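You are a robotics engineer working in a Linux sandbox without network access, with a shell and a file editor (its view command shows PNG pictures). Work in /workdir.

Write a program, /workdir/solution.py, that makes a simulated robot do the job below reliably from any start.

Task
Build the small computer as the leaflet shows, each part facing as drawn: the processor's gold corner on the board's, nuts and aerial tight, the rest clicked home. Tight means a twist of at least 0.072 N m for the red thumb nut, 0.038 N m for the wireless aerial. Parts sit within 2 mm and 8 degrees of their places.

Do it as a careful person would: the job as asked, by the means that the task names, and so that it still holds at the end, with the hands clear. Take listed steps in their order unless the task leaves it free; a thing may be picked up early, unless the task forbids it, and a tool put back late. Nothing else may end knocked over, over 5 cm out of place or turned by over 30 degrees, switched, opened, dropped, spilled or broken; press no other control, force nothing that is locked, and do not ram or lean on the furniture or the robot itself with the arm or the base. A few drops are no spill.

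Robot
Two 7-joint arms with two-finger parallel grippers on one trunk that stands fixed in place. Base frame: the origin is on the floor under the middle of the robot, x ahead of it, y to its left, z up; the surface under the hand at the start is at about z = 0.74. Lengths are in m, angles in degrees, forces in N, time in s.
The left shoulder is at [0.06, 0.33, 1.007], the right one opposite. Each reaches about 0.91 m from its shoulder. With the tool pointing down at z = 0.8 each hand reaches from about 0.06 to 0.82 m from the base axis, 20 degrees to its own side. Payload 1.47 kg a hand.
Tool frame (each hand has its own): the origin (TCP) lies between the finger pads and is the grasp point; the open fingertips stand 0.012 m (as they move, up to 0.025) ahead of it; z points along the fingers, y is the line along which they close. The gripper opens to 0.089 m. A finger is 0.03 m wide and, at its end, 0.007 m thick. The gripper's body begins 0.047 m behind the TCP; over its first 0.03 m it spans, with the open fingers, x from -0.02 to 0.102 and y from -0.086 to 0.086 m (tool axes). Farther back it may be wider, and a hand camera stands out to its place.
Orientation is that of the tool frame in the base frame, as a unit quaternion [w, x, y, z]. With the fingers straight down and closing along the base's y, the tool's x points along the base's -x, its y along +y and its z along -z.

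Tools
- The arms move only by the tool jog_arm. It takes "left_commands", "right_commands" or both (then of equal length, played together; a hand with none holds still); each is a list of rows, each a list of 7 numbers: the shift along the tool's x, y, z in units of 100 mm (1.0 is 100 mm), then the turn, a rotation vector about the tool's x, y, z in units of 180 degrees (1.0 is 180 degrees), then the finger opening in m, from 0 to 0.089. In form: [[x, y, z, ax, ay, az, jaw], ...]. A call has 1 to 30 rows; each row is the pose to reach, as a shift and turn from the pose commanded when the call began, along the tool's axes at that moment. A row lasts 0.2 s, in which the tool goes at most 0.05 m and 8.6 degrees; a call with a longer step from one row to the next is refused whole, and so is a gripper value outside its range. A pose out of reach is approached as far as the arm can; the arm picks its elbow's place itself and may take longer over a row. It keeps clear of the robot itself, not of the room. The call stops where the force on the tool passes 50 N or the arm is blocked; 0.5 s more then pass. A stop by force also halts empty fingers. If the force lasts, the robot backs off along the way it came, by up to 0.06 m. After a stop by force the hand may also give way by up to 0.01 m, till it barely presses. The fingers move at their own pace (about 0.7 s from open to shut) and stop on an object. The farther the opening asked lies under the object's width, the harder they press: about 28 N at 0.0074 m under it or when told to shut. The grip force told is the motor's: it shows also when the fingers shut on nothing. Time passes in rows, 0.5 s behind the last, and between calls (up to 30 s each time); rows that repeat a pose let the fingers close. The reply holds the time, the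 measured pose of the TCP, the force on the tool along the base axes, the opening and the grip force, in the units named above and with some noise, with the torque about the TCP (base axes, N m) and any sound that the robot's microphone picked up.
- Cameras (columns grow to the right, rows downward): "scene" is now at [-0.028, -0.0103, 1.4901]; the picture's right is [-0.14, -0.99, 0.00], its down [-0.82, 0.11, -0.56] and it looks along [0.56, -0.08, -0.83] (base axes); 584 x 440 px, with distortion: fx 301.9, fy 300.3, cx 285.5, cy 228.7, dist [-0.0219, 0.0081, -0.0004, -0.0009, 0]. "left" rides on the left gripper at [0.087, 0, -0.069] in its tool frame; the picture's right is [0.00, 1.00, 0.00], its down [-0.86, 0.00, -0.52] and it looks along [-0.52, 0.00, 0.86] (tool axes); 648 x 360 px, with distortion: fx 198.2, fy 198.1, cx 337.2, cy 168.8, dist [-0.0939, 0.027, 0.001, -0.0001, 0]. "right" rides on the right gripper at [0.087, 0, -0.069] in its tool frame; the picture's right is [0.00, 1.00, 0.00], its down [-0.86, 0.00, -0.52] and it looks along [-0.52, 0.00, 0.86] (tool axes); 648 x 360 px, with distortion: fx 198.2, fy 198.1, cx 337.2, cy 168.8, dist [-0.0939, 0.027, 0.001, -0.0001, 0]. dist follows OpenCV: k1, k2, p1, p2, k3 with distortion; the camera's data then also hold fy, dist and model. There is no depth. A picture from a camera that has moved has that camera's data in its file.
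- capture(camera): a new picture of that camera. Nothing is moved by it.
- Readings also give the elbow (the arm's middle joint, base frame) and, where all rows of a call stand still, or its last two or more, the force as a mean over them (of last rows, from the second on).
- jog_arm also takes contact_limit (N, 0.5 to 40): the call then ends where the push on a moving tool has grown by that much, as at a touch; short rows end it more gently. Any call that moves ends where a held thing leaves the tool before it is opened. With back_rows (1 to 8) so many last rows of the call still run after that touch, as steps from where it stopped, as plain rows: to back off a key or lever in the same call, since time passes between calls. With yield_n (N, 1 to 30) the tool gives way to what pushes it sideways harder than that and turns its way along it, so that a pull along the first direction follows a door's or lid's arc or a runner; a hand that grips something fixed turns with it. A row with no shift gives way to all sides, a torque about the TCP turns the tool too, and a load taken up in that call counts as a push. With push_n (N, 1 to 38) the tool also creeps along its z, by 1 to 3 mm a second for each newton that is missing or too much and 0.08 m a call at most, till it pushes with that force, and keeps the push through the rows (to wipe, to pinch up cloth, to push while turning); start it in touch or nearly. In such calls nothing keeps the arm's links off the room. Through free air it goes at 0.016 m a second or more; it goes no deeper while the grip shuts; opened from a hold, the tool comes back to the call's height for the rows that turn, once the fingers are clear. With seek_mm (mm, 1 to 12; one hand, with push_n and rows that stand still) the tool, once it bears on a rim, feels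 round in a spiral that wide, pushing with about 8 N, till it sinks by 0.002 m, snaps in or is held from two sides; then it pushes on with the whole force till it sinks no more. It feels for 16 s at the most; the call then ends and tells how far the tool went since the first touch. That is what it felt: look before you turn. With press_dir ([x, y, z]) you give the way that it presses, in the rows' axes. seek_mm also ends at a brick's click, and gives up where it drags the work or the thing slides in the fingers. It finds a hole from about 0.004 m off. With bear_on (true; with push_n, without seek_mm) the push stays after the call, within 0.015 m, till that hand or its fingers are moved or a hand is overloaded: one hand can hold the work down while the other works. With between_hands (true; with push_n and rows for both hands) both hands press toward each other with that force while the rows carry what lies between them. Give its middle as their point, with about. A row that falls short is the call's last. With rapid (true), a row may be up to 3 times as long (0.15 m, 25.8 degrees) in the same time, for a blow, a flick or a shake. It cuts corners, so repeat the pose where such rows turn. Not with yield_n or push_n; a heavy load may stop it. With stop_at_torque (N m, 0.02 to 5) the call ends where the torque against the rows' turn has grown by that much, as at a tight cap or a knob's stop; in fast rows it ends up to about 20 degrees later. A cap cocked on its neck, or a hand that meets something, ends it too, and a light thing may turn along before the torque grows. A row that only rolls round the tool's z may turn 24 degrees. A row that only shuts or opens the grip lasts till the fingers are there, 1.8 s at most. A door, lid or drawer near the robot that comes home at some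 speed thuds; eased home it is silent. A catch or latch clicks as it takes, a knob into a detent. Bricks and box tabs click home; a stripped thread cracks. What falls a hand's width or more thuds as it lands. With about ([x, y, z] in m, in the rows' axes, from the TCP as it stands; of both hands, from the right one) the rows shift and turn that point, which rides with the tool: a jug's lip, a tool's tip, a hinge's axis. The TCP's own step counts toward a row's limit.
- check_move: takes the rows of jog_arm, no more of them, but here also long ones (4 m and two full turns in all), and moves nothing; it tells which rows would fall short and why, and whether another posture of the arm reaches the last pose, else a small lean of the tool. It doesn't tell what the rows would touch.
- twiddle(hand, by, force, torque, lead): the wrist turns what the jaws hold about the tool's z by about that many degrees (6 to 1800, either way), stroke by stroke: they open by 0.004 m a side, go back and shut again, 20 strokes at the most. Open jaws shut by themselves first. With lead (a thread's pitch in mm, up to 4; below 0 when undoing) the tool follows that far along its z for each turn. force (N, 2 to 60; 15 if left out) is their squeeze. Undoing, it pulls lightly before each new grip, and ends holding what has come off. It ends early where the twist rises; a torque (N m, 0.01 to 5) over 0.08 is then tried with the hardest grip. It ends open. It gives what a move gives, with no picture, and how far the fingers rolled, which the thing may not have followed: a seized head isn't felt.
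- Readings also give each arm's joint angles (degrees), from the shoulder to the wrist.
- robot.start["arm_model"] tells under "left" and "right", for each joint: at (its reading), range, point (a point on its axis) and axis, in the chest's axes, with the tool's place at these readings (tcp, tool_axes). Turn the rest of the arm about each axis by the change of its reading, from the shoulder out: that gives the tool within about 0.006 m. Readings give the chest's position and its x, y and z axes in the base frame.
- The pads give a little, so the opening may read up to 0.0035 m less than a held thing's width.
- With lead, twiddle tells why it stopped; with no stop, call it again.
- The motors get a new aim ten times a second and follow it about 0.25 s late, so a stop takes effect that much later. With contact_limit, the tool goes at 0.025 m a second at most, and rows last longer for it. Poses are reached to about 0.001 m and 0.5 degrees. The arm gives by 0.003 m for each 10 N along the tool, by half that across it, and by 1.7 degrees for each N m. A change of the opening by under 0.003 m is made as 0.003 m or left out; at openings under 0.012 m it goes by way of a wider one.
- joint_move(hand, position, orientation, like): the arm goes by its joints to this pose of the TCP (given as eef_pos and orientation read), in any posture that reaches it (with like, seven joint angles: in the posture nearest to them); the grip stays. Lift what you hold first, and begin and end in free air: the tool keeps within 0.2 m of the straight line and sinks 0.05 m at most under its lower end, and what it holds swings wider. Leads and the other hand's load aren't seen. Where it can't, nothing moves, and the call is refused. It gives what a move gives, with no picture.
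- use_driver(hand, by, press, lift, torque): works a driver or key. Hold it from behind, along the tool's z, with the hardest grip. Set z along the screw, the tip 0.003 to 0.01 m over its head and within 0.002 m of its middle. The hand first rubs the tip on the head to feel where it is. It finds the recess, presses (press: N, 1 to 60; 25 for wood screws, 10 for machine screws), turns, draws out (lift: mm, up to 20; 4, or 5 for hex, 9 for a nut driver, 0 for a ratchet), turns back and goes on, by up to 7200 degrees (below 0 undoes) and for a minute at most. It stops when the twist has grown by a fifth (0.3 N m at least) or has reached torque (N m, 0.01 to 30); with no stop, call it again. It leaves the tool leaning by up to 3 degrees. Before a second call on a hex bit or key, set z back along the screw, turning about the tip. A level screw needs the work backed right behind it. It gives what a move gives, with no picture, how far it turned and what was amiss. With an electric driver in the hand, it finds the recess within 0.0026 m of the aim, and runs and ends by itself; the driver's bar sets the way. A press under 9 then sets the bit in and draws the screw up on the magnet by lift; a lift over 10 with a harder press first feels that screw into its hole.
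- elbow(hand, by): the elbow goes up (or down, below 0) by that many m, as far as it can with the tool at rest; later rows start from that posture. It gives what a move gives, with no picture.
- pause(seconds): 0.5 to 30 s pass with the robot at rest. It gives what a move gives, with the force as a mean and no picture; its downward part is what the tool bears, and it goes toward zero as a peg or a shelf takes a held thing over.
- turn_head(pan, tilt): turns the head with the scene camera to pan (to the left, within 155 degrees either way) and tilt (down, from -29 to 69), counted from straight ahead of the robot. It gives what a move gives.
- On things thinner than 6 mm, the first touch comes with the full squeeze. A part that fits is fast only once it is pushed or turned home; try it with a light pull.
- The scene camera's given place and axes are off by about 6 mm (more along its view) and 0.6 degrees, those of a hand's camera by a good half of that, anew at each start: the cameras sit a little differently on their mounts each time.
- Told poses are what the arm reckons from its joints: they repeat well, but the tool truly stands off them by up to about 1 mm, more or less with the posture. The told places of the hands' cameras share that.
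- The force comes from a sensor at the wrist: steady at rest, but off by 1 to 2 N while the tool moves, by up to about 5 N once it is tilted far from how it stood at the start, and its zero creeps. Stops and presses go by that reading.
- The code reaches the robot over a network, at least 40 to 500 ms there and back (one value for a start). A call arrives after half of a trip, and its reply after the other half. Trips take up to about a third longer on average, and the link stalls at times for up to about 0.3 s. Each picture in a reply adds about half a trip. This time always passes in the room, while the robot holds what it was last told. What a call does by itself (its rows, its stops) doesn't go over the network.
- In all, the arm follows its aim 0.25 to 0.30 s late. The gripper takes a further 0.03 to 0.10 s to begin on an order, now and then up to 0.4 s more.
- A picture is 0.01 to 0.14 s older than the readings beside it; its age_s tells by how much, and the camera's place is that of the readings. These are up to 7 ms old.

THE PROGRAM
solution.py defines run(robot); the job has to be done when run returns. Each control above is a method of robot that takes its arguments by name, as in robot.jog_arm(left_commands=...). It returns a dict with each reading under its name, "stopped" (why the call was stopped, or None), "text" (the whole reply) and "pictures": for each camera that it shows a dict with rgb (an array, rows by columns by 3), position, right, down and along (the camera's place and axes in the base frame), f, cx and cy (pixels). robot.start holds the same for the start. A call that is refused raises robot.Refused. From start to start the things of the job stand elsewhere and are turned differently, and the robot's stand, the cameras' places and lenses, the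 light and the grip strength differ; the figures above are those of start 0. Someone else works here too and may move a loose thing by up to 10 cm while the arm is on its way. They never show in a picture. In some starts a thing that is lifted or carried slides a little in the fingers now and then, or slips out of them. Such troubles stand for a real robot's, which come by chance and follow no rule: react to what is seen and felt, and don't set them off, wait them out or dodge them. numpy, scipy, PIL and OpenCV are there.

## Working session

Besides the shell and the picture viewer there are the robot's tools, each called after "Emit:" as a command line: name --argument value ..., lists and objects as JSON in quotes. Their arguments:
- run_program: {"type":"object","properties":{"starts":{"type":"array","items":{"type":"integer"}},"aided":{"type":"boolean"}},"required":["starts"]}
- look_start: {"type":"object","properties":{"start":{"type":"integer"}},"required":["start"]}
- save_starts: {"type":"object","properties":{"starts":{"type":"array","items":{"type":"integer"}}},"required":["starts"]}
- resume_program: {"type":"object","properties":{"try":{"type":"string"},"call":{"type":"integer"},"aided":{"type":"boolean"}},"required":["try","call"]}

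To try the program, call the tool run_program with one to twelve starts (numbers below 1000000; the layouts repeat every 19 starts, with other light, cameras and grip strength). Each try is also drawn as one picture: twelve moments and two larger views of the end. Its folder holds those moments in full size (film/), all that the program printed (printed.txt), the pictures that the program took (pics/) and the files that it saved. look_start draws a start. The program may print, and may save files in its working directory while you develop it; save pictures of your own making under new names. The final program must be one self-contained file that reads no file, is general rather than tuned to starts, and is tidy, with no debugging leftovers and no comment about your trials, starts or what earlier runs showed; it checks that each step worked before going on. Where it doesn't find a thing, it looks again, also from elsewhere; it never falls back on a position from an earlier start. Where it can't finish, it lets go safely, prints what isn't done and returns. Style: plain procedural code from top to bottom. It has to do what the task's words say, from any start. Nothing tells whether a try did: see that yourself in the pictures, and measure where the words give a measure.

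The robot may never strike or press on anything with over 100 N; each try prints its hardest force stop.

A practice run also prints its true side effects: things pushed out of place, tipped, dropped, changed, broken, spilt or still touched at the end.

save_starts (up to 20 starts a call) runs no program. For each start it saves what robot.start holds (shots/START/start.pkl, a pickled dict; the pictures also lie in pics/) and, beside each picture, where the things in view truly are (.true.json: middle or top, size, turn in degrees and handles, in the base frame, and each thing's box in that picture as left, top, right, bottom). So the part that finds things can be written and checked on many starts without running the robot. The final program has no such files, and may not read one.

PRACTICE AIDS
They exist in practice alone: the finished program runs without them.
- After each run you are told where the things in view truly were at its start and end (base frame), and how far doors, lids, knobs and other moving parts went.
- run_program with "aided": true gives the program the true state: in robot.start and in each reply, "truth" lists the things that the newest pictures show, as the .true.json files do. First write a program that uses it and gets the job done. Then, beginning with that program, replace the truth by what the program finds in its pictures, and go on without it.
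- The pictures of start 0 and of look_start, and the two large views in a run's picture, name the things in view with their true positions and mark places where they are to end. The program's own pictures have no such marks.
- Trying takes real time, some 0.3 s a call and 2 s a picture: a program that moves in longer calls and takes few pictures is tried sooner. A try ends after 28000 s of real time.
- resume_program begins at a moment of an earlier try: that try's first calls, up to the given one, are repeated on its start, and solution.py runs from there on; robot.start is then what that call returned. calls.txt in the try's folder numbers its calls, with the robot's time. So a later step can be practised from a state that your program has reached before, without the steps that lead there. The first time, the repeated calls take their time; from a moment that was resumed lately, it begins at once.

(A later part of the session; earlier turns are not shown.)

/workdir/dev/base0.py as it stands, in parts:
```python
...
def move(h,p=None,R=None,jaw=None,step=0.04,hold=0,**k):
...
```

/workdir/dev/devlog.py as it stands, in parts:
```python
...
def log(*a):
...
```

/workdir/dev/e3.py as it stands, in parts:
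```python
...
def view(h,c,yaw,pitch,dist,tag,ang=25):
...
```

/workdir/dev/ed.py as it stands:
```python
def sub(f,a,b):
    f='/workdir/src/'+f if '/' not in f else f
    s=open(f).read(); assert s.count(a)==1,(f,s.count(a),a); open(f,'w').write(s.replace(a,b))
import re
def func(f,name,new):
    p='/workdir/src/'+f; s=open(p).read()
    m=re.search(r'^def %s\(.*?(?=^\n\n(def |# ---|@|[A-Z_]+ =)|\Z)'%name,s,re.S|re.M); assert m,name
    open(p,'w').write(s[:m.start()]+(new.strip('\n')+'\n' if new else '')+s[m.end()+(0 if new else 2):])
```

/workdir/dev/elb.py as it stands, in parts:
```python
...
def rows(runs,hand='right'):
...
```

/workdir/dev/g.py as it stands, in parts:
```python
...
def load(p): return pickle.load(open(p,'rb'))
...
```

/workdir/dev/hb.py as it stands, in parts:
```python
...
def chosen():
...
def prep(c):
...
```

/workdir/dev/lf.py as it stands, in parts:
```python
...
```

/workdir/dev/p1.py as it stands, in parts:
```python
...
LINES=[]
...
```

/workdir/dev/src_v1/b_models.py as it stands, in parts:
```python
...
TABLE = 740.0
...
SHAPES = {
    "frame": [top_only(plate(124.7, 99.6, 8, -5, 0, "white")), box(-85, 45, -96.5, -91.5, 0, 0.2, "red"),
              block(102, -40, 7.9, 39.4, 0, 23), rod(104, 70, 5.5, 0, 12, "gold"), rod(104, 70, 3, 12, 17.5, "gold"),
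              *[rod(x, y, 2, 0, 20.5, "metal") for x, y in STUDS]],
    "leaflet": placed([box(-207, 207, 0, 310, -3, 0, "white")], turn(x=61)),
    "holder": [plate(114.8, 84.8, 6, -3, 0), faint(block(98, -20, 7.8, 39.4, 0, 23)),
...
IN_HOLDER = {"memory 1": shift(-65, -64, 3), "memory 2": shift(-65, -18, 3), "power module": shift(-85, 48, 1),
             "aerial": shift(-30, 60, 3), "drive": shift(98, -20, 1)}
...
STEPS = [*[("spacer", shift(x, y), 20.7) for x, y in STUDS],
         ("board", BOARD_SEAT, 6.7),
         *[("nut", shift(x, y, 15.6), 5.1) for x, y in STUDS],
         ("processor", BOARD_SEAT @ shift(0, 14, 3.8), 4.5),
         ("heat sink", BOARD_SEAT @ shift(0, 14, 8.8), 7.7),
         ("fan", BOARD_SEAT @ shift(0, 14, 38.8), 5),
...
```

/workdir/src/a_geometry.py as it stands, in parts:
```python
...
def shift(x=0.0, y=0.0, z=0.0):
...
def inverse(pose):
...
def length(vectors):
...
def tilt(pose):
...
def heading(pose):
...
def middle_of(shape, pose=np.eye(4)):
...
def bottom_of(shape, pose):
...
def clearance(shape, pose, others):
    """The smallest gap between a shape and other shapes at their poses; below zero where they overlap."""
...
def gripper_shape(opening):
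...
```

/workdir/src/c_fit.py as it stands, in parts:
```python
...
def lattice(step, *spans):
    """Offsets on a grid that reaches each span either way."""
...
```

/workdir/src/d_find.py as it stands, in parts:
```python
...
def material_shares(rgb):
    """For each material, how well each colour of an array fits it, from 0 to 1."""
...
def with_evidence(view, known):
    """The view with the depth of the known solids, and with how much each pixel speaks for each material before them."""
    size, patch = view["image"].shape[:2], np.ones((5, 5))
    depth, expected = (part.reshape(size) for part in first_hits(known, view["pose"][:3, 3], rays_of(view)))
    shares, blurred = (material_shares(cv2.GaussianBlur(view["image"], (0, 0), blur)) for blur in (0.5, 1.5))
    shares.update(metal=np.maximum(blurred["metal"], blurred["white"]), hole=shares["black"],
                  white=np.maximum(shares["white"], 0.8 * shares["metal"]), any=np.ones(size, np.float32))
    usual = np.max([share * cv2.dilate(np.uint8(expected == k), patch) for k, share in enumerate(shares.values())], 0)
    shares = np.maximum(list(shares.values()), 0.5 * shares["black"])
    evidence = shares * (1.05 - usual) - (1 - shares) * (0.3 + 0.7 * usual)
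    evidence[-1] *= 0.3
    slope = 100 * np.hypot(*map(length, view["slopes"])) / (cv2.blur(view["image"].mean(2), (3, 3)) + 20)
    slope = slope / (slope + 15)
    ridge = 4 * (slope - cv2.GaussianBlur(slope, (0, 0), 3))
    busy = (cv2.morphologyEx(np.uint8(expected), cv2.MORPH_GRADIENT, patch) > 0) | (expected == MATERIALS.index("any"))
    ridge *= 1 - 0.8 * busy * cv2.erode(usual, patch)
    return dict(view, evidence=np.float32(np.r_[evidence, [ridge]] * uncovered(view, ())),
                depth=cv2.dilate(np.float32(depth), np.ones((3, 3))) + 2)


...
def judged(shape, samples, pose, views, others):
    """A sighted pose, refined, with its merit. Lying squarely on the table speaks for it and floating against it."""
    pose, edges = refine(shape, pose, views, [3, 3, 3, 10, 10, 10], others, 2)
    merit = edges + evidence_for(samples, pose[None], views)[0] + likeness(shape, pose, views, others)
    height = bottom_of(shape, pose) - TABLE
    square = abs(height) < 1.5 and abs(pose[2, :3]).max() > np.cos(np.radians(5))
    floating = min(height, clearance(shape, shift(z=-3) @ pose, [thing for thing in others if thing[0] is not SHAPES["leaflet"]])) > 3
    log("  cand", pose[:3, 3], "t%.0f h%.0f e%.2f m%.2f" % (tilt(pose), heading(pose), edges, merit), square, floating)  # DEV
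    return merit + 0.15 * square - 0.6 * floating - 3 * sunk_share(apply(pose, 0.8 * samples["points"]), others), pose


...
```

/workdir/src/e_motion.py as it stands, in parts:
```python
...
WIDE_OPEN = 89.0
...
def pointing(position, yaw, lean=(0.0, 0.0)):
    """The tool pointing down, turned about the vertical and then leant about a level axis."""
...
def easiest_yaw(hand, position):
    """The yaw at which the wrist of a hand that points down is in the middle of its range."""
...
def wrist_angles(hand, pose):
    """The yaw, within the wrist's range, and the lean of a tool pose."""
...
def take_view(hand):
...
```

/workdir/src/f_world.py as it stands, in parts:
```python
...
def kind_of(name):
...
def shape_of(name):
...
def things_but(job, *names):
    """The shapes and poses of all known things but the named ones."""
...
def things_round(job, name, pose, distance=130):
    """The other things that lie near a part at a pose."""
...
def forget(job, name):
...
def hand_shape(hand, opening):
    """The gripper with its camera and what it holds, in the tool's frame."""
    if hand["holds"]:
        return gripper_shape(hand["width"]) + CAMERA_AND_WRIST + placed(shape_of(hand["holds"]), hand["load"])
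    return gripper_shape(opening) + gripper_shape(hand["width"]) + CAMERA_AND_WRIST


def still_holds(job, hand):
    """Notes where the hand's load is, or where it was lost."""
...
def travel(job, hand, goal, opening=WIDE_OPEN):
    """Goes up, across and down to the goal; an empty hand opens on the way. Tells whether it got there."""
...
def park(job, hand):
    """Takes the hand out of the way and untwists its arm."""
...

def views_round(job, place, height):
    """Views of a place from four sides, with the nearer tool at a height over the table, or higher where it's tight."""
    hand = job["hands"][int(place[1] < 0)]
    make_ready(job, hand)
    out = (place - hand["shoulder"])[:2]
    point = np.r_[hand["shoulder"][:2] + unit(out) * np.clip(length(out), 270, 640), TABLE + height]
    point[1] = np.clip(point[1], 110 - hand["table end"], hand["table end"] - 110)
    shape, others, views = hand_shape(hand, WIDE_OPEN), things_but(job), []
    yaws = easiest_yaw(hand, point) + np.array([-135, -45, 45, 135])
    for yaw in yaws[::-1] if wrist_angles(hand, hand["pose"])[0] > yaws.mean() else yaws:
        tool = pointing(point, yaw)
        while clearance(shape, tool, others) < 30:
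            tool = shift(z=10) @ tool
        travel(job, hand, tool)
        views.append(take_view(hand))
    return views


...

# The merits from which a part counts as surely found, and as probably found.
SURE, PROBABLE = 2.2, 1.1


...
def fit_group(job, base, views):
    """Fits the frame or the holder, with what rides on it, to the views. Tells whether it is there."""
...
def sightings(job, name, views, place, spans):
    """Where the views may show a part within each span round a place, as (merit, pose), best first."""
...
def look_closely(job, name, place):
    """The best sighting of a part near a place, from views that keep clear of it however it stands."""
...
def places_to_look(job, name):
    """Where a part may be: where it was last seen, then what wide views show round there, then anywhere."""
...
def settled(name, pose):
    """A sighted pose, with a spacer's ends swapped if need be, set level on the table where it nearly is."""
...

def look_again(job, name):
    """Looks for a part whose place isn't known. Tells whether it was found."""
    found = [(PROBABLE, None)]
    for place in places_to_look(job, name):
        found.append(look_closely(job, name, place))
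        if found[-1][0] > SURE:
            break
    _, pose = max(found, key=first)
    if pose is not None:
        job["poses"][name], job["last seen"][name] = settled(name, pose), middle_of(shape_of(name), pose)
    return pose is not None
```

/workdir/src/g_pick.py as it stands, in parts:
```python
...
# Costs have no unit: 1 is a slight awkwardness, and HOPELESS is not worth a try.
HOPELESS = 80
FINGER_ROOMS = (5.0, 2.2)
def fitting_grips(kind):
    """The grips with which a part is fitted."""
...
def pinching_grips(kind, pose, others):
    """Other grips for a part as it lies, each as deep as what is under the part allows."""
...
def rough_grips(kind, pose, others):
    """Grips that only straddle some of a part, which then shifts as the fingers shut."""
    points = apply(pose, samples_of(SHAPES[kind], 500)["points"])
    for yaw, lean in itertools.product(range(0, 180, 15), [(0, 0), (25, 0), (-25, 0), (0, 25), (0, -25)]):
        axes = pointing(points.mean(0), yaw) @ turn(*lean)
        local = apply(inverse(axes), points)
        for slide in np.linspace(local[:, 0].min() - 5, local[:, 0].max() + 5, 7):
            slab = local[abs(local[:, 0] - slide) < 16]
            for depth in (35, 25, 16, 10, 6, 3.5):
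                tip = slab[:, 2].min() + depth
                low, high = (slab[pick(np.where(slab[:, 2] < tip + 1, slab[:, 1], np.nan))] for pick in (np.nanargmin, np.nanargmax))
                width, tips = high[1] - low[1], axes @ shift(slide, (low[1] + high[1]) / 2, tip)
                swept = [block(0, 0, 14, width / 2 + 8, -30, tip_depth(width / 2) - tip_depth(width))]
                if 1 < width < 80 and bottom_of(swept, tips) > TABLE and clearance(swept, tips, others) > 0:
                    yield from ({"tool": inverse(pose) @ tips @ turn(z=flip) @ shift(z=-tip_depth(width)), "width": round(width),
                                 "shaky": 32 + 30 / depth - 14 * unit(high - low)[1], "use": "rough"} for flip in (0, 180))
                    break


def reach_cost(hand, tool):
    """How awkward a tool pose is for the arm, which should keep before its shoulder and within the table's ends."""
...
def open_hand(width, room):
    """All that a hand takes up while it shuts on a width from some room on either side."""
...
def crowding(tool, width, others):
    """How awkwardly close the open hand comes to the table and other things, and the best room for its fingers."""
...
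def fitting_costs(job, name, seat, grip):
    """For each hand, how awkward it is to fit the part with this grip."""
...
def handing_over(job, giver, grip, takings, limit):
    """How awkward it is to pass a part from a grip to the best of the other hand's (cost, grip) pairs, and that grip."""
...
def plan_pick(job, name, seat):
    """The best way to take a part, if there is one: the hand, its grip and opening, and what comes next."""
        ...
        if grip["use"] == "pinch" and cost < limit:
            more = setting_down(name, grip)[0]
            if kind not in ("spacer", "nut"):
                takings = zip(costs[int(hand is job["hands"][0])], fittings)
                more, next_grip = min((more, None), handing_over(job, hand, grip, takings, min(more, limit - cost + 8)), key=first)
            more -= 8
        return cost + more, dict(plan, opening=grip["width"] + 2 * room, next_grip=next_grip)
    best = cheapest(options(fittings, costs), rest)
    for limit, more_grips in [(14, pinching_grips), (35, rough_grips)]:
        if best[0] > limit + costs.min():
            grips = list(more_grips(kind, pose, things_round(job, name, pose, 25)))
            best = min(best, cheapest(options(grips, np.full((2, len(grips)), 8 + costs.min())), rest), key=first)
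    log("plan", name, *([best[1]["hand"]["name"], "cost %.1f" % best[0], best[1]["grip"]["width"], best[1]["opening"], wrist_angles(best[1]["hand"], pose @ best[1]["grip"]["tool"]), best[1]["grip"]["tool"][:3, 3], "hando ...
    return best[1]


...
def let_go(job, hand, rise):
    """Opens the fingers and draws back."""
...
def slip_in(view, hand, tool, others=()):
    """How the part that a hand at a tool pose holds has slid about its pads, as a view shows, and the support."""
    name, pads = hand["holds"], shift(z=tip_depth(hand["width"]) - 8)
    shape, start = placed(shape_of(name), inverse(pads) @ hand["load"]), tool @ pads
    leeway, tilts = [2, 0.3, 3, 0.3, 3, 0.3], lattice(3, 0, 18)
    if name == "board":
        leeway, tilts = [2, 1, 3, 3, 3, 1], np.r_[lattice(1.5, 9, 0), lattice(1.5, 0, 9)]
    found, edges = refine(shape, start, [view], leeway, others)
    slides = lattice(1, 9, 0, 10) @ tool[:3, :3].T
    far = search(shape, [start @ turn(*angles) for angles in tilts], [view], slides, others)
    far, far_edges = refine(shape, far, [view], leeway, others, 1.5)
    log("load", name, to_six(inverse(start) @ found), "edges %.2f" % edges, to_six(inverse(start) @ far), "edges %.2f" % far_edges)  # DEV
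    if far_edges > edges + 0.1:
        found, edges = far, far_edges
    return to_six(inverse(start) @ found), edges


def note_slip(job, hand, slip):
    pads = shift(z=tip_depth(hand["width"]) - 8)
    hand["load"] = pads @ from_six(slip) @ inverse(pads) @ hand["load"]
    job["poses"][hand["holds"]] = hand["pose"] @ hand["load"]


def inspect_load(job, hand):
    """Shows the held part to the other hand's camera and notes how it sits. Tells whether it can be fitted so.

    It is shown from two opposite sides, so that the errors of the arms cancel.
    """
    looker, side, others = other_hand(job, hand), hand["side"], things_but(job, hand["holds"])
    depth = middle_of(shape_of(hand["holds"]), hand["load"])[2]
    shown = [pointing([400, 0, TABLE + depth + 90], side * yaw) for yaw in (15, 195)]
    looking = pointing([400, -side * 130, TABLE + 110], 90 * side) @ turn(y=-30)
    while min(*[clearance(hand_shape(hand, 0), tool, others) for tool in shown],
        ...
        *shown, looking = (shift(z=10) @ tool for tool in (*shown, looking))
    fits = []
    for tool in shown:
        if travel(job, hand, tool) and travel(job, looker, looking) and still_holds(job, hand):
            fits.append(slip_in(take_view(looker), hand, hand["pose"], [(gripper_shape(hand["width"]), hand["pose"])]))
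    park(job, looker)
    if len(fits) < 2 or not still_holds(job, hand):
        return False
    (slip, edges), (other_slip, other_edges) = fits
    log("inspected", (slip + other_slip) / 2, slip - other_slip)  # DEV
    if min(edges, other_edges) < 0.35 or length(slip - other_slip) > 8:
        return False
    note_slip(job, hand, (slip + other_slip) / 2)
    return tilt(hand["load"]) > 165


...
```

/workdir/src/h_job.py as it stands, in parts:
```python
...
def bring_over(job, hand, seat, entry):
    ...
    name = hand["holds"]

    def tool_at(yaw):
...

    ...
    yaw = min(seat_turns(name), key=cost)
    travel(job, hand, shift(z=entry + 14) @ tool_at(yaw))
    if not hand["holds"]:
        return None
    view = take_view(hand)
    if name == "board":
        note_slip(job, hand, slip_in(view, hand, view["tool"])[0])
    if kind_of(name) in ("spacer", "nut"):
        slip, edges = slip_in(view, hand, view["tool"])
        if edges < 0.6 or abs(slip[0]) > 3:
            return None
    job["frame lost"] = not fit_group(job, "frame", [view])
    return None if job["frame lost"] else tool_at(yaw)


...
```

View /workdir/pics/a.png

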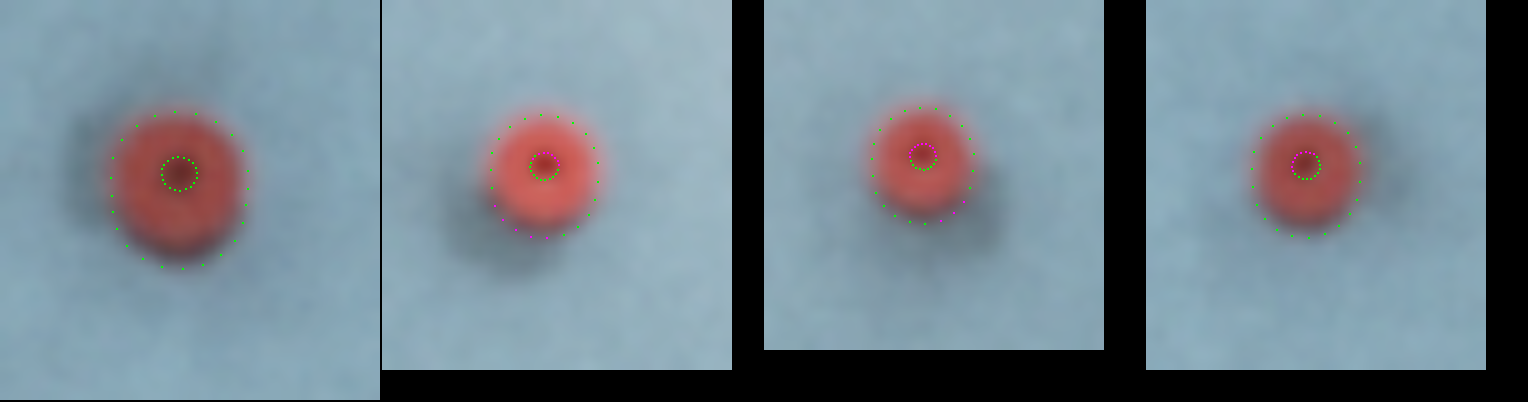

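```bash
cd /workdir/dev && python3 - <<'E'
from ed import *
sub('d_find.py','''    shares, blurred = (material_shares(cv2.GaussianBlur(view["image"], (0, 0), blur)) for blur in (0.5, 1.5))
    shares.update(metal=np.maximum(blurred["metal"], blurred["white"]), hole=shares["black"],
                  white=np.maximum(shares["white"], 0.8 * shares["metal"]), any=np.ones(size, np.float32))
''','''    sharp, soft = (cv2.GaussianBlur(view["image"], (0, 0), blur) for blur in (0.5, 1.5))
    shares, blurred = material_shares(sharp), material_shares(soft)
    dip = np.clip(10 * (soft - sharp).sum(2) / (soft.sum(2) + 30), 0, 1)
    shares.update(metal=np.maximum(blurred["metal"], blurred["white"]), hole=np.maximum(shares["black"], dip),
                  white=np.maximum(shares["white"], 0.8 * shares["metal"]), any=np.ones(size, np.float32))
''')
sub('d_find.py','''    height = bottom_of(shape, pose) - TABLE
    square = abs(height) < 1.5 and abs(pose[2, :3]).max() > np.cos(np.radians(5))
    floating = min(height, clearance(shape, shift(z=-3) @ pose, [thing for thing in others if thing[0] is not SHAPES["leaflet"]])) > 3
''','''    height, props = bottom_of(shape, pose) - TABLE, [thing for thing in others if thing[0] is not SHAPES["leaflet"]]
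    square = abs(height) < 1.5 and abs(pose[2, :3]).max() > 0.996 and clearance(shape, pose, others) > -1.5
    floating = min(height, clearance(shape, shift(z=-3) @ pose, props)) > 3
''')
sub('f_world.py','''            tool = shift(z=10) @ tool
        travel(job, hand, tool)
        views.append(take_view(hand))
    return views
''','''            tool = shift(-7 * (tool[0, 3] > 480), 0, 7) @ tool
        travel(job, hand, tool)
        views.append(take_view(hand))
    return views
''')
sub('f_world.py','''or higher where it's tight."""''','''or farther off where it's tight."""''')
func('f_world.py','look_again','''
def note_found(job, name, pose):
    """Notes a sighted part, which may have fallen back into its slot of the holder."""
    job["poses"][name], job["last seen"][name] = settled(name, pose), middle_of(shape_of(name), pose)
    if name in IN_HOLDER:
        slot = job["poses"]["holder"] @ IN_HOLDER[name]
        off = inverse(slot) @ pose
        turned = max(tilt(off), 0 if name == "aerial" else abs(heading(off)))
        if length(middle_of(shape_of(name), slot) - job["last seen"][name]) < 3.5 and turned < (2 if name == "aerial" else 7):
            job["poses"][name], job["rides on"][name] = slot, "holder"


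def look_again(job, name):
    """Looks for a part whose place isn't known. Tells whether it was found."""
    found = [(PROBABLE, None)]
    for place in places_to_look(job, name):
        found.append(look_closely(job, name, place))
        spots = np.array([middle_of(shape_of(name), pose) for merit, pose in found[1:] if merit > LIKELY])
        if found[-1][0] > SURE or (len(spots) > 1 and length(spots[:-1] - spots[-1]).min() < 3):
            break
    _, pose = max(found, key=first)
    if pose is not None:
        note_found(job, name, pose)
    return pose is not None
''')
sub('f_world.py','''# The merits from which a part counts as surely found, and as probably found.
SURE, PROBABLE = 2.2, 1.1
''','''# The merits from which a sighting is believed at once, believed when it repeats, and believed for want of a better.
SURE, LIKELY, PROBABLE = 2.2, 1.7, 1.1
''')
E
cat > /tmp/t.py <<'E'
from hb import *
for c in chosen():
    if c['name'][:3]=='nut' and int(c['views'][0])%2==int(sys.argv[1]):
        job,vs=prep(c); m,p=sightings(job,c['name'],vs,vs[0]['tool'][:3,3],(25,))[0]
        L=[l for l in LINES if l[0]=='  cand'][-6:]; LINES.clear()
        print(c['run'][-11:],c['views'][0],'true',c['true'] and c['true']['tilt'],'got %.0f %.2f'%(tilt(p),m),[l[2].split()[0]+' '+l[2].split()[-1] for l in L[:3]],flush=True)
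E
export OMP_NUM_THREADS=1; (PYTHONPATH=. python3 /tmp/t.py 0 > /tmp/a.txt & PYTHONPATH=. python3 /tmp/t.py 1 > /tmp/b.txt; wait); cat /tmp/a.txt /tmp/b.txt
```

```text
Traceback (most recent call last):
  File "/tmp/t.py", line 1, in <module>
    from hb import *
  File "/workdir/dev/hb.py", line 2, in <module>
    from p1 import *
  File "/workdir/dev/p1.py", line 2, in <module>
    from sf import *
  File "/workdir/dev/sf.py", line 3, in <module>
    for f in sorted(glob.glob('/workdir/src/*.py')): exec(compile(open(f).read(),f,'exec'))
                                                     ~~~~^^^^^^^^^^^^^^^^^^^^^^^^^^^^^^^^^^
  File "/workdir/src/a_geometry.py", line 9, in <module>
    import cv2
ModuleNotFoundError: No module named 'cv2'
Traceback (most recent call last):
  File "/tmp/t.py", line 1, in <module>
    from hb import *
  File "/workdir/dev/hb.py", line 2, in <module>
    from p1 import *
  File "/workdir/dev/p1.py", line 2, in <module>
    from sf import *
  File "/workdir/dev/sf.py", line 3, in <module>
    for f in sorted(glob.glob('/workdir/src/*.py')): exec(compile(open(f).read(),f,'exec'))
                                                     ~~~~^^^^^^^^^^^^^^^^^^^^^^^^^^^^^^^^^^
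  File "/workdir/src/a_geometry.py", line 9, in <module>
    import cv2
ModuleNotFoundError: No module named 'cv2'
```

```bash
cd /workdir/dev && export OMP_NUM_THREADS=1; cp /tmp/t.py nb.py; (python3 nb.py 0 > /tmp/a.txt & python3 nb.py 1 > /tmp/b.txt; wait); cat /tmp/a.txt /tmp/b.txt
```

```text
/024_start1 34 true 0 got 1 3.50 ['t1 m3.35', 't179 m2.97', 't86 m2.62']
/026_start3 44 true 0 got 1 3.14 ['t0 m-0.07', 't180 m-0.07', 't90 m0.12']
/026_start6 96 true 0 got 1 3.47 ['t1 m3.31', 't179 m2.92', 't92 m2.72']
/026_start8 40 true 180 got 179 3.40 ['t0 m3.12', 't179 m3.25', 't95 m2.77']
/026_start8 50 true 90 got 90 3.36 ['t23 m2.46', 't163 m2.49', 't90 m3.21']
/026_start9 52 true 0 got 1 3.47 ['t2 m3.32', 't177 m2.97', 't91 m2.73']
/026_start9 66 true 90 got 90 3.13 ['t13 m2.30', 't167 m2.50', 't90 m2.98']
/024_start5 50 true 0 got 2 3.56 ['t1 m3.38', 't178 m2.98', 't89 m2.67']
026_start10 39 true 0 got 1 3.40 ['t1 m3.25', 't180 m2.88', 't91 m2.76']
/026_start2 137 true 0 got 0 3.46 ['t0 m3.46', 't178 m3.01', 't90 m2.68']
/026_start3 49 true 0 got 1 3.53 ['t1 m3.38', 't179 m2.98', 't97 m2.63']
/026_start8 45 true 180 got 180 3.52 ['t1 m3.10', 't180 m3.37', 't90 m2.56']
/026_start8 55 true 0 got 0 3.55 ['t0 m3.40', 't178 m2.99', 't89 m2.63']
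/026_start9 57 true None got 149 -0.15 ['t2 m-0.85', 't179 m-0.85', 't90 m-0.77']
/026_start9 71 true 0 got 3 3.23 ['t3 m3.08', 't175 m2.99', 't93 m3.02']
/026_start9 81 true 90 got 91 3.07 ['t4 m2.51', 't177 m2.50', 't86 m2.92']
/024_start4 51 true 0 got 1 3.42 ['t1 m3.25', 't178 m2.86', 't91 m2.63']
/024_start5 45 true 47 got 47 3.21 ['t22 m2.45', 't177 m2.18', 't73 m2.74']
```

```bash
cd /workdir/dev && python3 - <<'E'
from ed import *
sub('f_world.py','''            job["poses"][name], job["rides on"][name] = slot, "holder"
''','''            job["poses"][name], job["rides on"][name] = slot, "holder"
            del job["last seen"][name]
''')
sub('f_world.py','''def views_round(job, place, height):
    """Views of a place from four sides, with the nearer tool at a height over the table, or farther off where it's tight."""
''','''def view_from(job, hand, tool):
    """A view from a tool pose, or from higher up and farther from the leaflet where it's tight."""
    while clearance(hand_shape(hand, WIDE_OPEN), tool, things_but(job, hand["holds"])) < 30:
        tool = shift(-7 * (tool[0, 3] > 480), 0, 7) @ tool
    travel(job, hand, tool)
    return take_view(hand)


def views_round(job, place, height):
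    """Views of a place from four sides, with the nearer tool at a height over the table."""
''')
sub('f_world.py','''    shape, others, views = hand_shape(hand, WIDE_OPEN), things_but(job), []
    yaws = easiest_yaw(hand, point) + np.array([-135, -45, 45, 135])
    for yaw in yaws[::-1] if wrist_angles(hand, hand["pose"])[0] > yaws.mean() else yaws:
        tool = pointing(point, yaw)
        while clearance(shape, tool, others) < 30:
            tool = shift(-7 * (tool[0, 3] > 480), 0, 7) @ tool
        travel(job, hand, tool)
        views.append(take_view(hand))
    return views
''','''    yaws = easiest_yaw(hand, point) + np.array([-135, -45, 45, 135])
    backward = wrist_angles(hand, hand["pose"])[0] > yaws.mean()
    return [view_from(job, hand, pointing(point, yaw)) for yaw in (yaws[::-1] if backward else yaws)]
''')
sub('h_job.py','''    travel(job, hand, shift(z=entry + 14) @ tool_at(yaw))
    if not hand["holds"]:
        return None
    view = take_view(hand)
    if name == "board":
        note_slip(job, hand, slip_in(view, hand, view["tool"])[0])
    if kind_of(name) in ("spacer", "nut"):
        slip, edges = slip_in(view, hand, view["tool"])
        if edges < 0.6 or abs(slip[0]) > 3:
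            return None
    job["frame lost"] = not fit_group(job, "frame", [view])
    return None if job["frame lost"] else tool_at(yaw)
''','''    if name == "board":
        # The board would hide the frame from right above.
        view = view_from(job, hand, shift(*(55 * job["poses"]["frame"][:3, 1] + [0, 0, 25])) @ tool_at(yaw))
        job["frame lost"] = not fit_group(job, "frame", [view])
    travel(job, hand, shift(z=entry + 14) @ tool_at(yaw)) if hand["holds"] else None
    if not hand["holds"]:
        return None
    view = take_view(hand)
    if name == "board":
        note_slip(job, hand, slip_in(view, hand, view["tool"])[0])
    else:
        job["frame lost"] = not fit_group(job, "frame", [view])
    if kind_of(name) in ("spacer", "nut"):
        slip, edges = slip_in(view, hand, view["tool"])
        if edges < 0.6 or abs(slip[0]) > 3:
            return None
    return None if job["frame lost"] else tool_at(yaw)
''')
sub('h_job.py','''    travel(job, hand, shift(z=entry + 14) @ tool_at(yaw)) if hand["holds"] else None
''','''    if hand["holds"]:
        travel(job, hand, shift(z=entry + 14) @ tool_at(yaw))
''')
sub('g_pick.py','''    fits = []
    for tool in shown:
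        if travel(job, hand, tool) and travel(job, looker, looking) and still_holds(job, hand):
            fits.append(slip_in(take_view(looker), hand, hand["pose"], [(gripper_shape(hand["width"]), hand["pose"])]))
    park(job, looker)
    if len(fits) < 2 or not still_holds(job, hand):
        return False
    (slip, edges), (other_slip, other_edges) = fits
    log("inspected", (slip + other_slip) / 2, slip - other_slip)  # DEV
    if min(edges, other_edges) < 0.35 or length(slip - other_slip) > 8:
        return False
    note_slip(job, hand, (slip + other_slip) / 2)
    return tilt(hand["load"]) > 165
''','''    slips, agreed = [], False
    for tool in shown * 2:
        if agreed or not (travel(job, hand, tool) and travel(job, looker, looking) and still_holds(job, hand)):
            break
        slip, edges = slip_in(take_view(looker), hand, hand["pose"], [(gripper_shape(hand["width"]), hand["pose"])])
        slips = [*slips[-1:], slip] if edges > 0.35 else []
        agreed = len(slips) == 2 and length((slips[1] - slips[0]) / [5, 3, 2.5, 3, 3, 3]) < 1
    park(job, looker)
    if not agreed or not still_holds(job, hand):
        return False
    log("inspected", np.mean(slips, 0), slips[1] - slips[0])  # DEV
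    note_slip(job, hand, np.mean(slips, 0))
    return tilt(hand["load"]) > 165
''')
sub('g_pick.py','''    slides = lattice(1, 9, 0, 10) @ tool[:3, :3].T
''','''    slides = lattice(1, 9, 0, 30)
    slides = slides[(slides[:, 2] > -10) & (slides[:, 2] < max(8 - bottom_of(shape, shift()), 10))] @ tool[:3, :3].T
''')
sub('g_pick.py','"shaky": 32 + 30 / depth','"shaky": 44 + 30 / depth')
sub('g_pick.py','(35, rough_grips)','(40, rough_grips)')
sub('g_pick.py','HOPELESS = 80','HOPELESS = 90')
E
grep -h "inspected" ../runs/02[4-9]*/log.txt | sed 's/.*inspected//' | python3 -c "
import sys,re,numpy as np
D=np.array([[float(x) for x in re.findall(r'-?[\d.]+',l)][6:] for l in sys.stdin]); n=np.linalg.norm(D/[5,3,2.5,3,3,3],axis=1); print(len(n),np.sort(n)[-12:].round(2)); print(D[n>.8])"
cat > p5.py <<'E'
# p5.py RUN CALL NAME: plan costs at a mark
from p1 import *
job,_=pickle.load(open('/workdir/runs/%s/mark_%s.pkl'%tuple(sys.argv[1:3]),'rb')); name=sys.argv[3]; pose=job['poses'][name]; kind=kind_of(name); seat=next(s for k,s,_ in STEPS if k==kind)
print(pose[:3].round(2).tolist(),bottom_of(shape_of(name),pose))
grips=list(pinching_grips(kind,pose,things_round(job,name,pose,25))); rows=[]
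fittings=fitting_grips(kind); costs=np.array([fitting_costs(job,name,seat,g) for g in fittings]).T; print(costs)
for g in grips+fittings:
    tool=pose@g['tool']; c,room=crowding(tool,g['width'],things_round(job,name,pose,220))
    worst=min((clearance(open_hand(g['width'],room),tool,[(shape_of(n),p)]),n) for n,p in job['poses'].items() if n!=name)
    rc=[reach_cost(h,tool) for h in job['hands']]; k=int(np.argmin(rc))
    ho=handing_over(job,job['hands'][k],g,zip(costs[1-k],fittings),60)[0]
    rows.append((c+g['shaky']+min(rc)+min(ho,35),'w%.0f crowd %.1f shaky %.1f reach %.1f %.1f over %.1f'%(g['width'],c,g['shaky'],*rc,ho),'%.1f %s'%worst,g['tool'][:3,3],round(180-tilt(tool)),g['use']))
for r in sorted(rows,key=first)[:7]: print(*r[1:])
sf.log=print; plan_pick(job,name,seat)
E
OMP_NUM_THREADS=1 python3 p5.py 029_start32 646 "graphics card"; grep -h "plan graph" ../runs/029*/log.txt
```

```text
71 [0.61 0.63 0.68 0.74 0.74 0.84 0.99 1.03 1.04 1.49 1.63 2.23]
[[-0.24  0.03 -2.59 -0.01 -0.01 -0.  ]
 [ 1.43  0.03 -0.13 -0.   -2.95  0.  ]
 [-1.16  0.14 -3.68 -0.1  -0.08  0.01]
 [ 3.89  0.02 -0.76 -0.02 -4.2   0.  ]
 [-3.2   0.16  1.35 -0.05 -0.12 -0.  ]
 [-0.49 -0.02 -0.64 -0.04  2.84  0.01]
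 [ 0.   -0.03 -5.56  0.02  0.42  0.01]]
[[-0.09, 0.67, -0.74, 621.9], [-0.02, 0.74, 0.68, -320.83], [1.0, 0.07, -0.05, 747.11]] 739.3530284245223
[[ 1.04 17.27]
 [ 1.87  1.61]]
w40 crowd 5.7 shaky 8.5 reach 60.5 0.6 over 26.8 1.8 aerial [26.27 33.48 36.9 ] 3 pinch
w66 crowd 10.3 shaky 13.4 reach 168.2 6.6 over 11.8 0.5 holder [26.47 -3.   34.57] 40 pinch
w40 crowd 3.5 shaky 3.0 reach 65.7 1.3 over 90.0 2.1 holder [26.8  20.21 36.9 ] 12 pinch
w40 crowd 7.5 shaky 8.5 reach 65.5 0.6 over 26.7 1.3 holder [ 27.59 -36.47  36.9 ] 3 pinch
w40 crowd 5.7 shaky 2.1 reach 61.0 0.6 over 90.0 3.1 aerial [25.64 24.41 36.9 ] 3 pinch
w40 crowd 4.9 shaky 8.4 reach 64.6 1.3 over 31.4 3.3 holder [27.14 32.27 36.9 ] 12 pinch
w66 crowd 12.8 shaky 8.4 reach 77.2 0.7 over 24.3 0.3 holder [20.7  -3.   24.12] 4 pinch
plan graphics card right cost 43.3 40 50.0 [-132.54   -2.06   -2.24] [26.27 33.48 36.9 ] handover
1522.3 c529 plan graphics card right cost 16.2 65.7 75.7 [-167.66    2.29    0.5 ] [20.16 -3.   36.86] handover
1641.6 c583 plan graphics card right cost 14.8 65.7 75.7 [-180.78   -2.68    0.04] [20.37 -3.   28.24] handover
1476.9 c496 plan graphics card right cost 15.3 65.7 75.7 [-171.39    1.99    0.3 ] [20.16 -3.   37.12] handover
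2022.1 c836 plan graphics card right cost 13.5 65.7 75.7 [-96.94  -0.07  -0.6 ] [20.16 -3.   36.68] handover
2006.6 c646 plan graphics card right cost 31.5 43 53.0 [-195.    0.    0.] [20.87 44.97 -5.04] rough
2057.9 c670 plan graphics card right cost 32.8 63 73.0 [-210.    0.    0.] [24.14 31.21 10.83] rough
2122.9 c697 plan graphics card right cost 35.5 65.7 75.7 [-216.29    8.5     8.64] [23.48 -3.   32.84] handover
```

```bash
cd /workdir/dev && python3 - <<'E'
from ed import *
func('g_pick.py','lift','''
def way_out(job, name):
    """The sideways shift after which a part that is caught under something is best raised."""
    pose = job["poses"][name]
    others = things_round(job, name, pose, 40)

    def overlap(step):
        return -sum(min(clearance(shape_of(name), shift(*step[:2], z) @ pose, others), 1) for z in (1, 8, 16, 28))
    return shift(*min(lattice(6, 24, 24, 0), key=lambda step: overlap(step) + length(step) / 12))


def lift(job, hand):
    """Raises the held part, or lets go of a stray one that stays caught on something. Tells whether it came along."""
    name, start = hand["holds"], hand["aim"]
    care = {"contact_limit": 7 if name == "board" else 4} if name in job["last seen"] else {}
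    if not move(hand, shift(z=30) @ start, step=10, **care) and care and still_holds(job, hand):
        move(hand, shift(z=1) @ start, step=5, rest=1)
        aside = way_out(job, name) @ hand["aim"]
        log("CAUGHT", name, (aside - hand["aim"])[:3, 3])  # DEV
        if not move(hand, aside, shift(z=30) @ aside, step=5, **care) and still_holds(job, hand):
            log("STUCK", name)  # DEV
            job["failed"].append((hand["name"], start))
            let_go(job, hand, 45)
            forget(job, name)
    return still_holds(job, hand)
''')
E
cd .. && python3 dev/mk.py
```

```text
2083 lines
```

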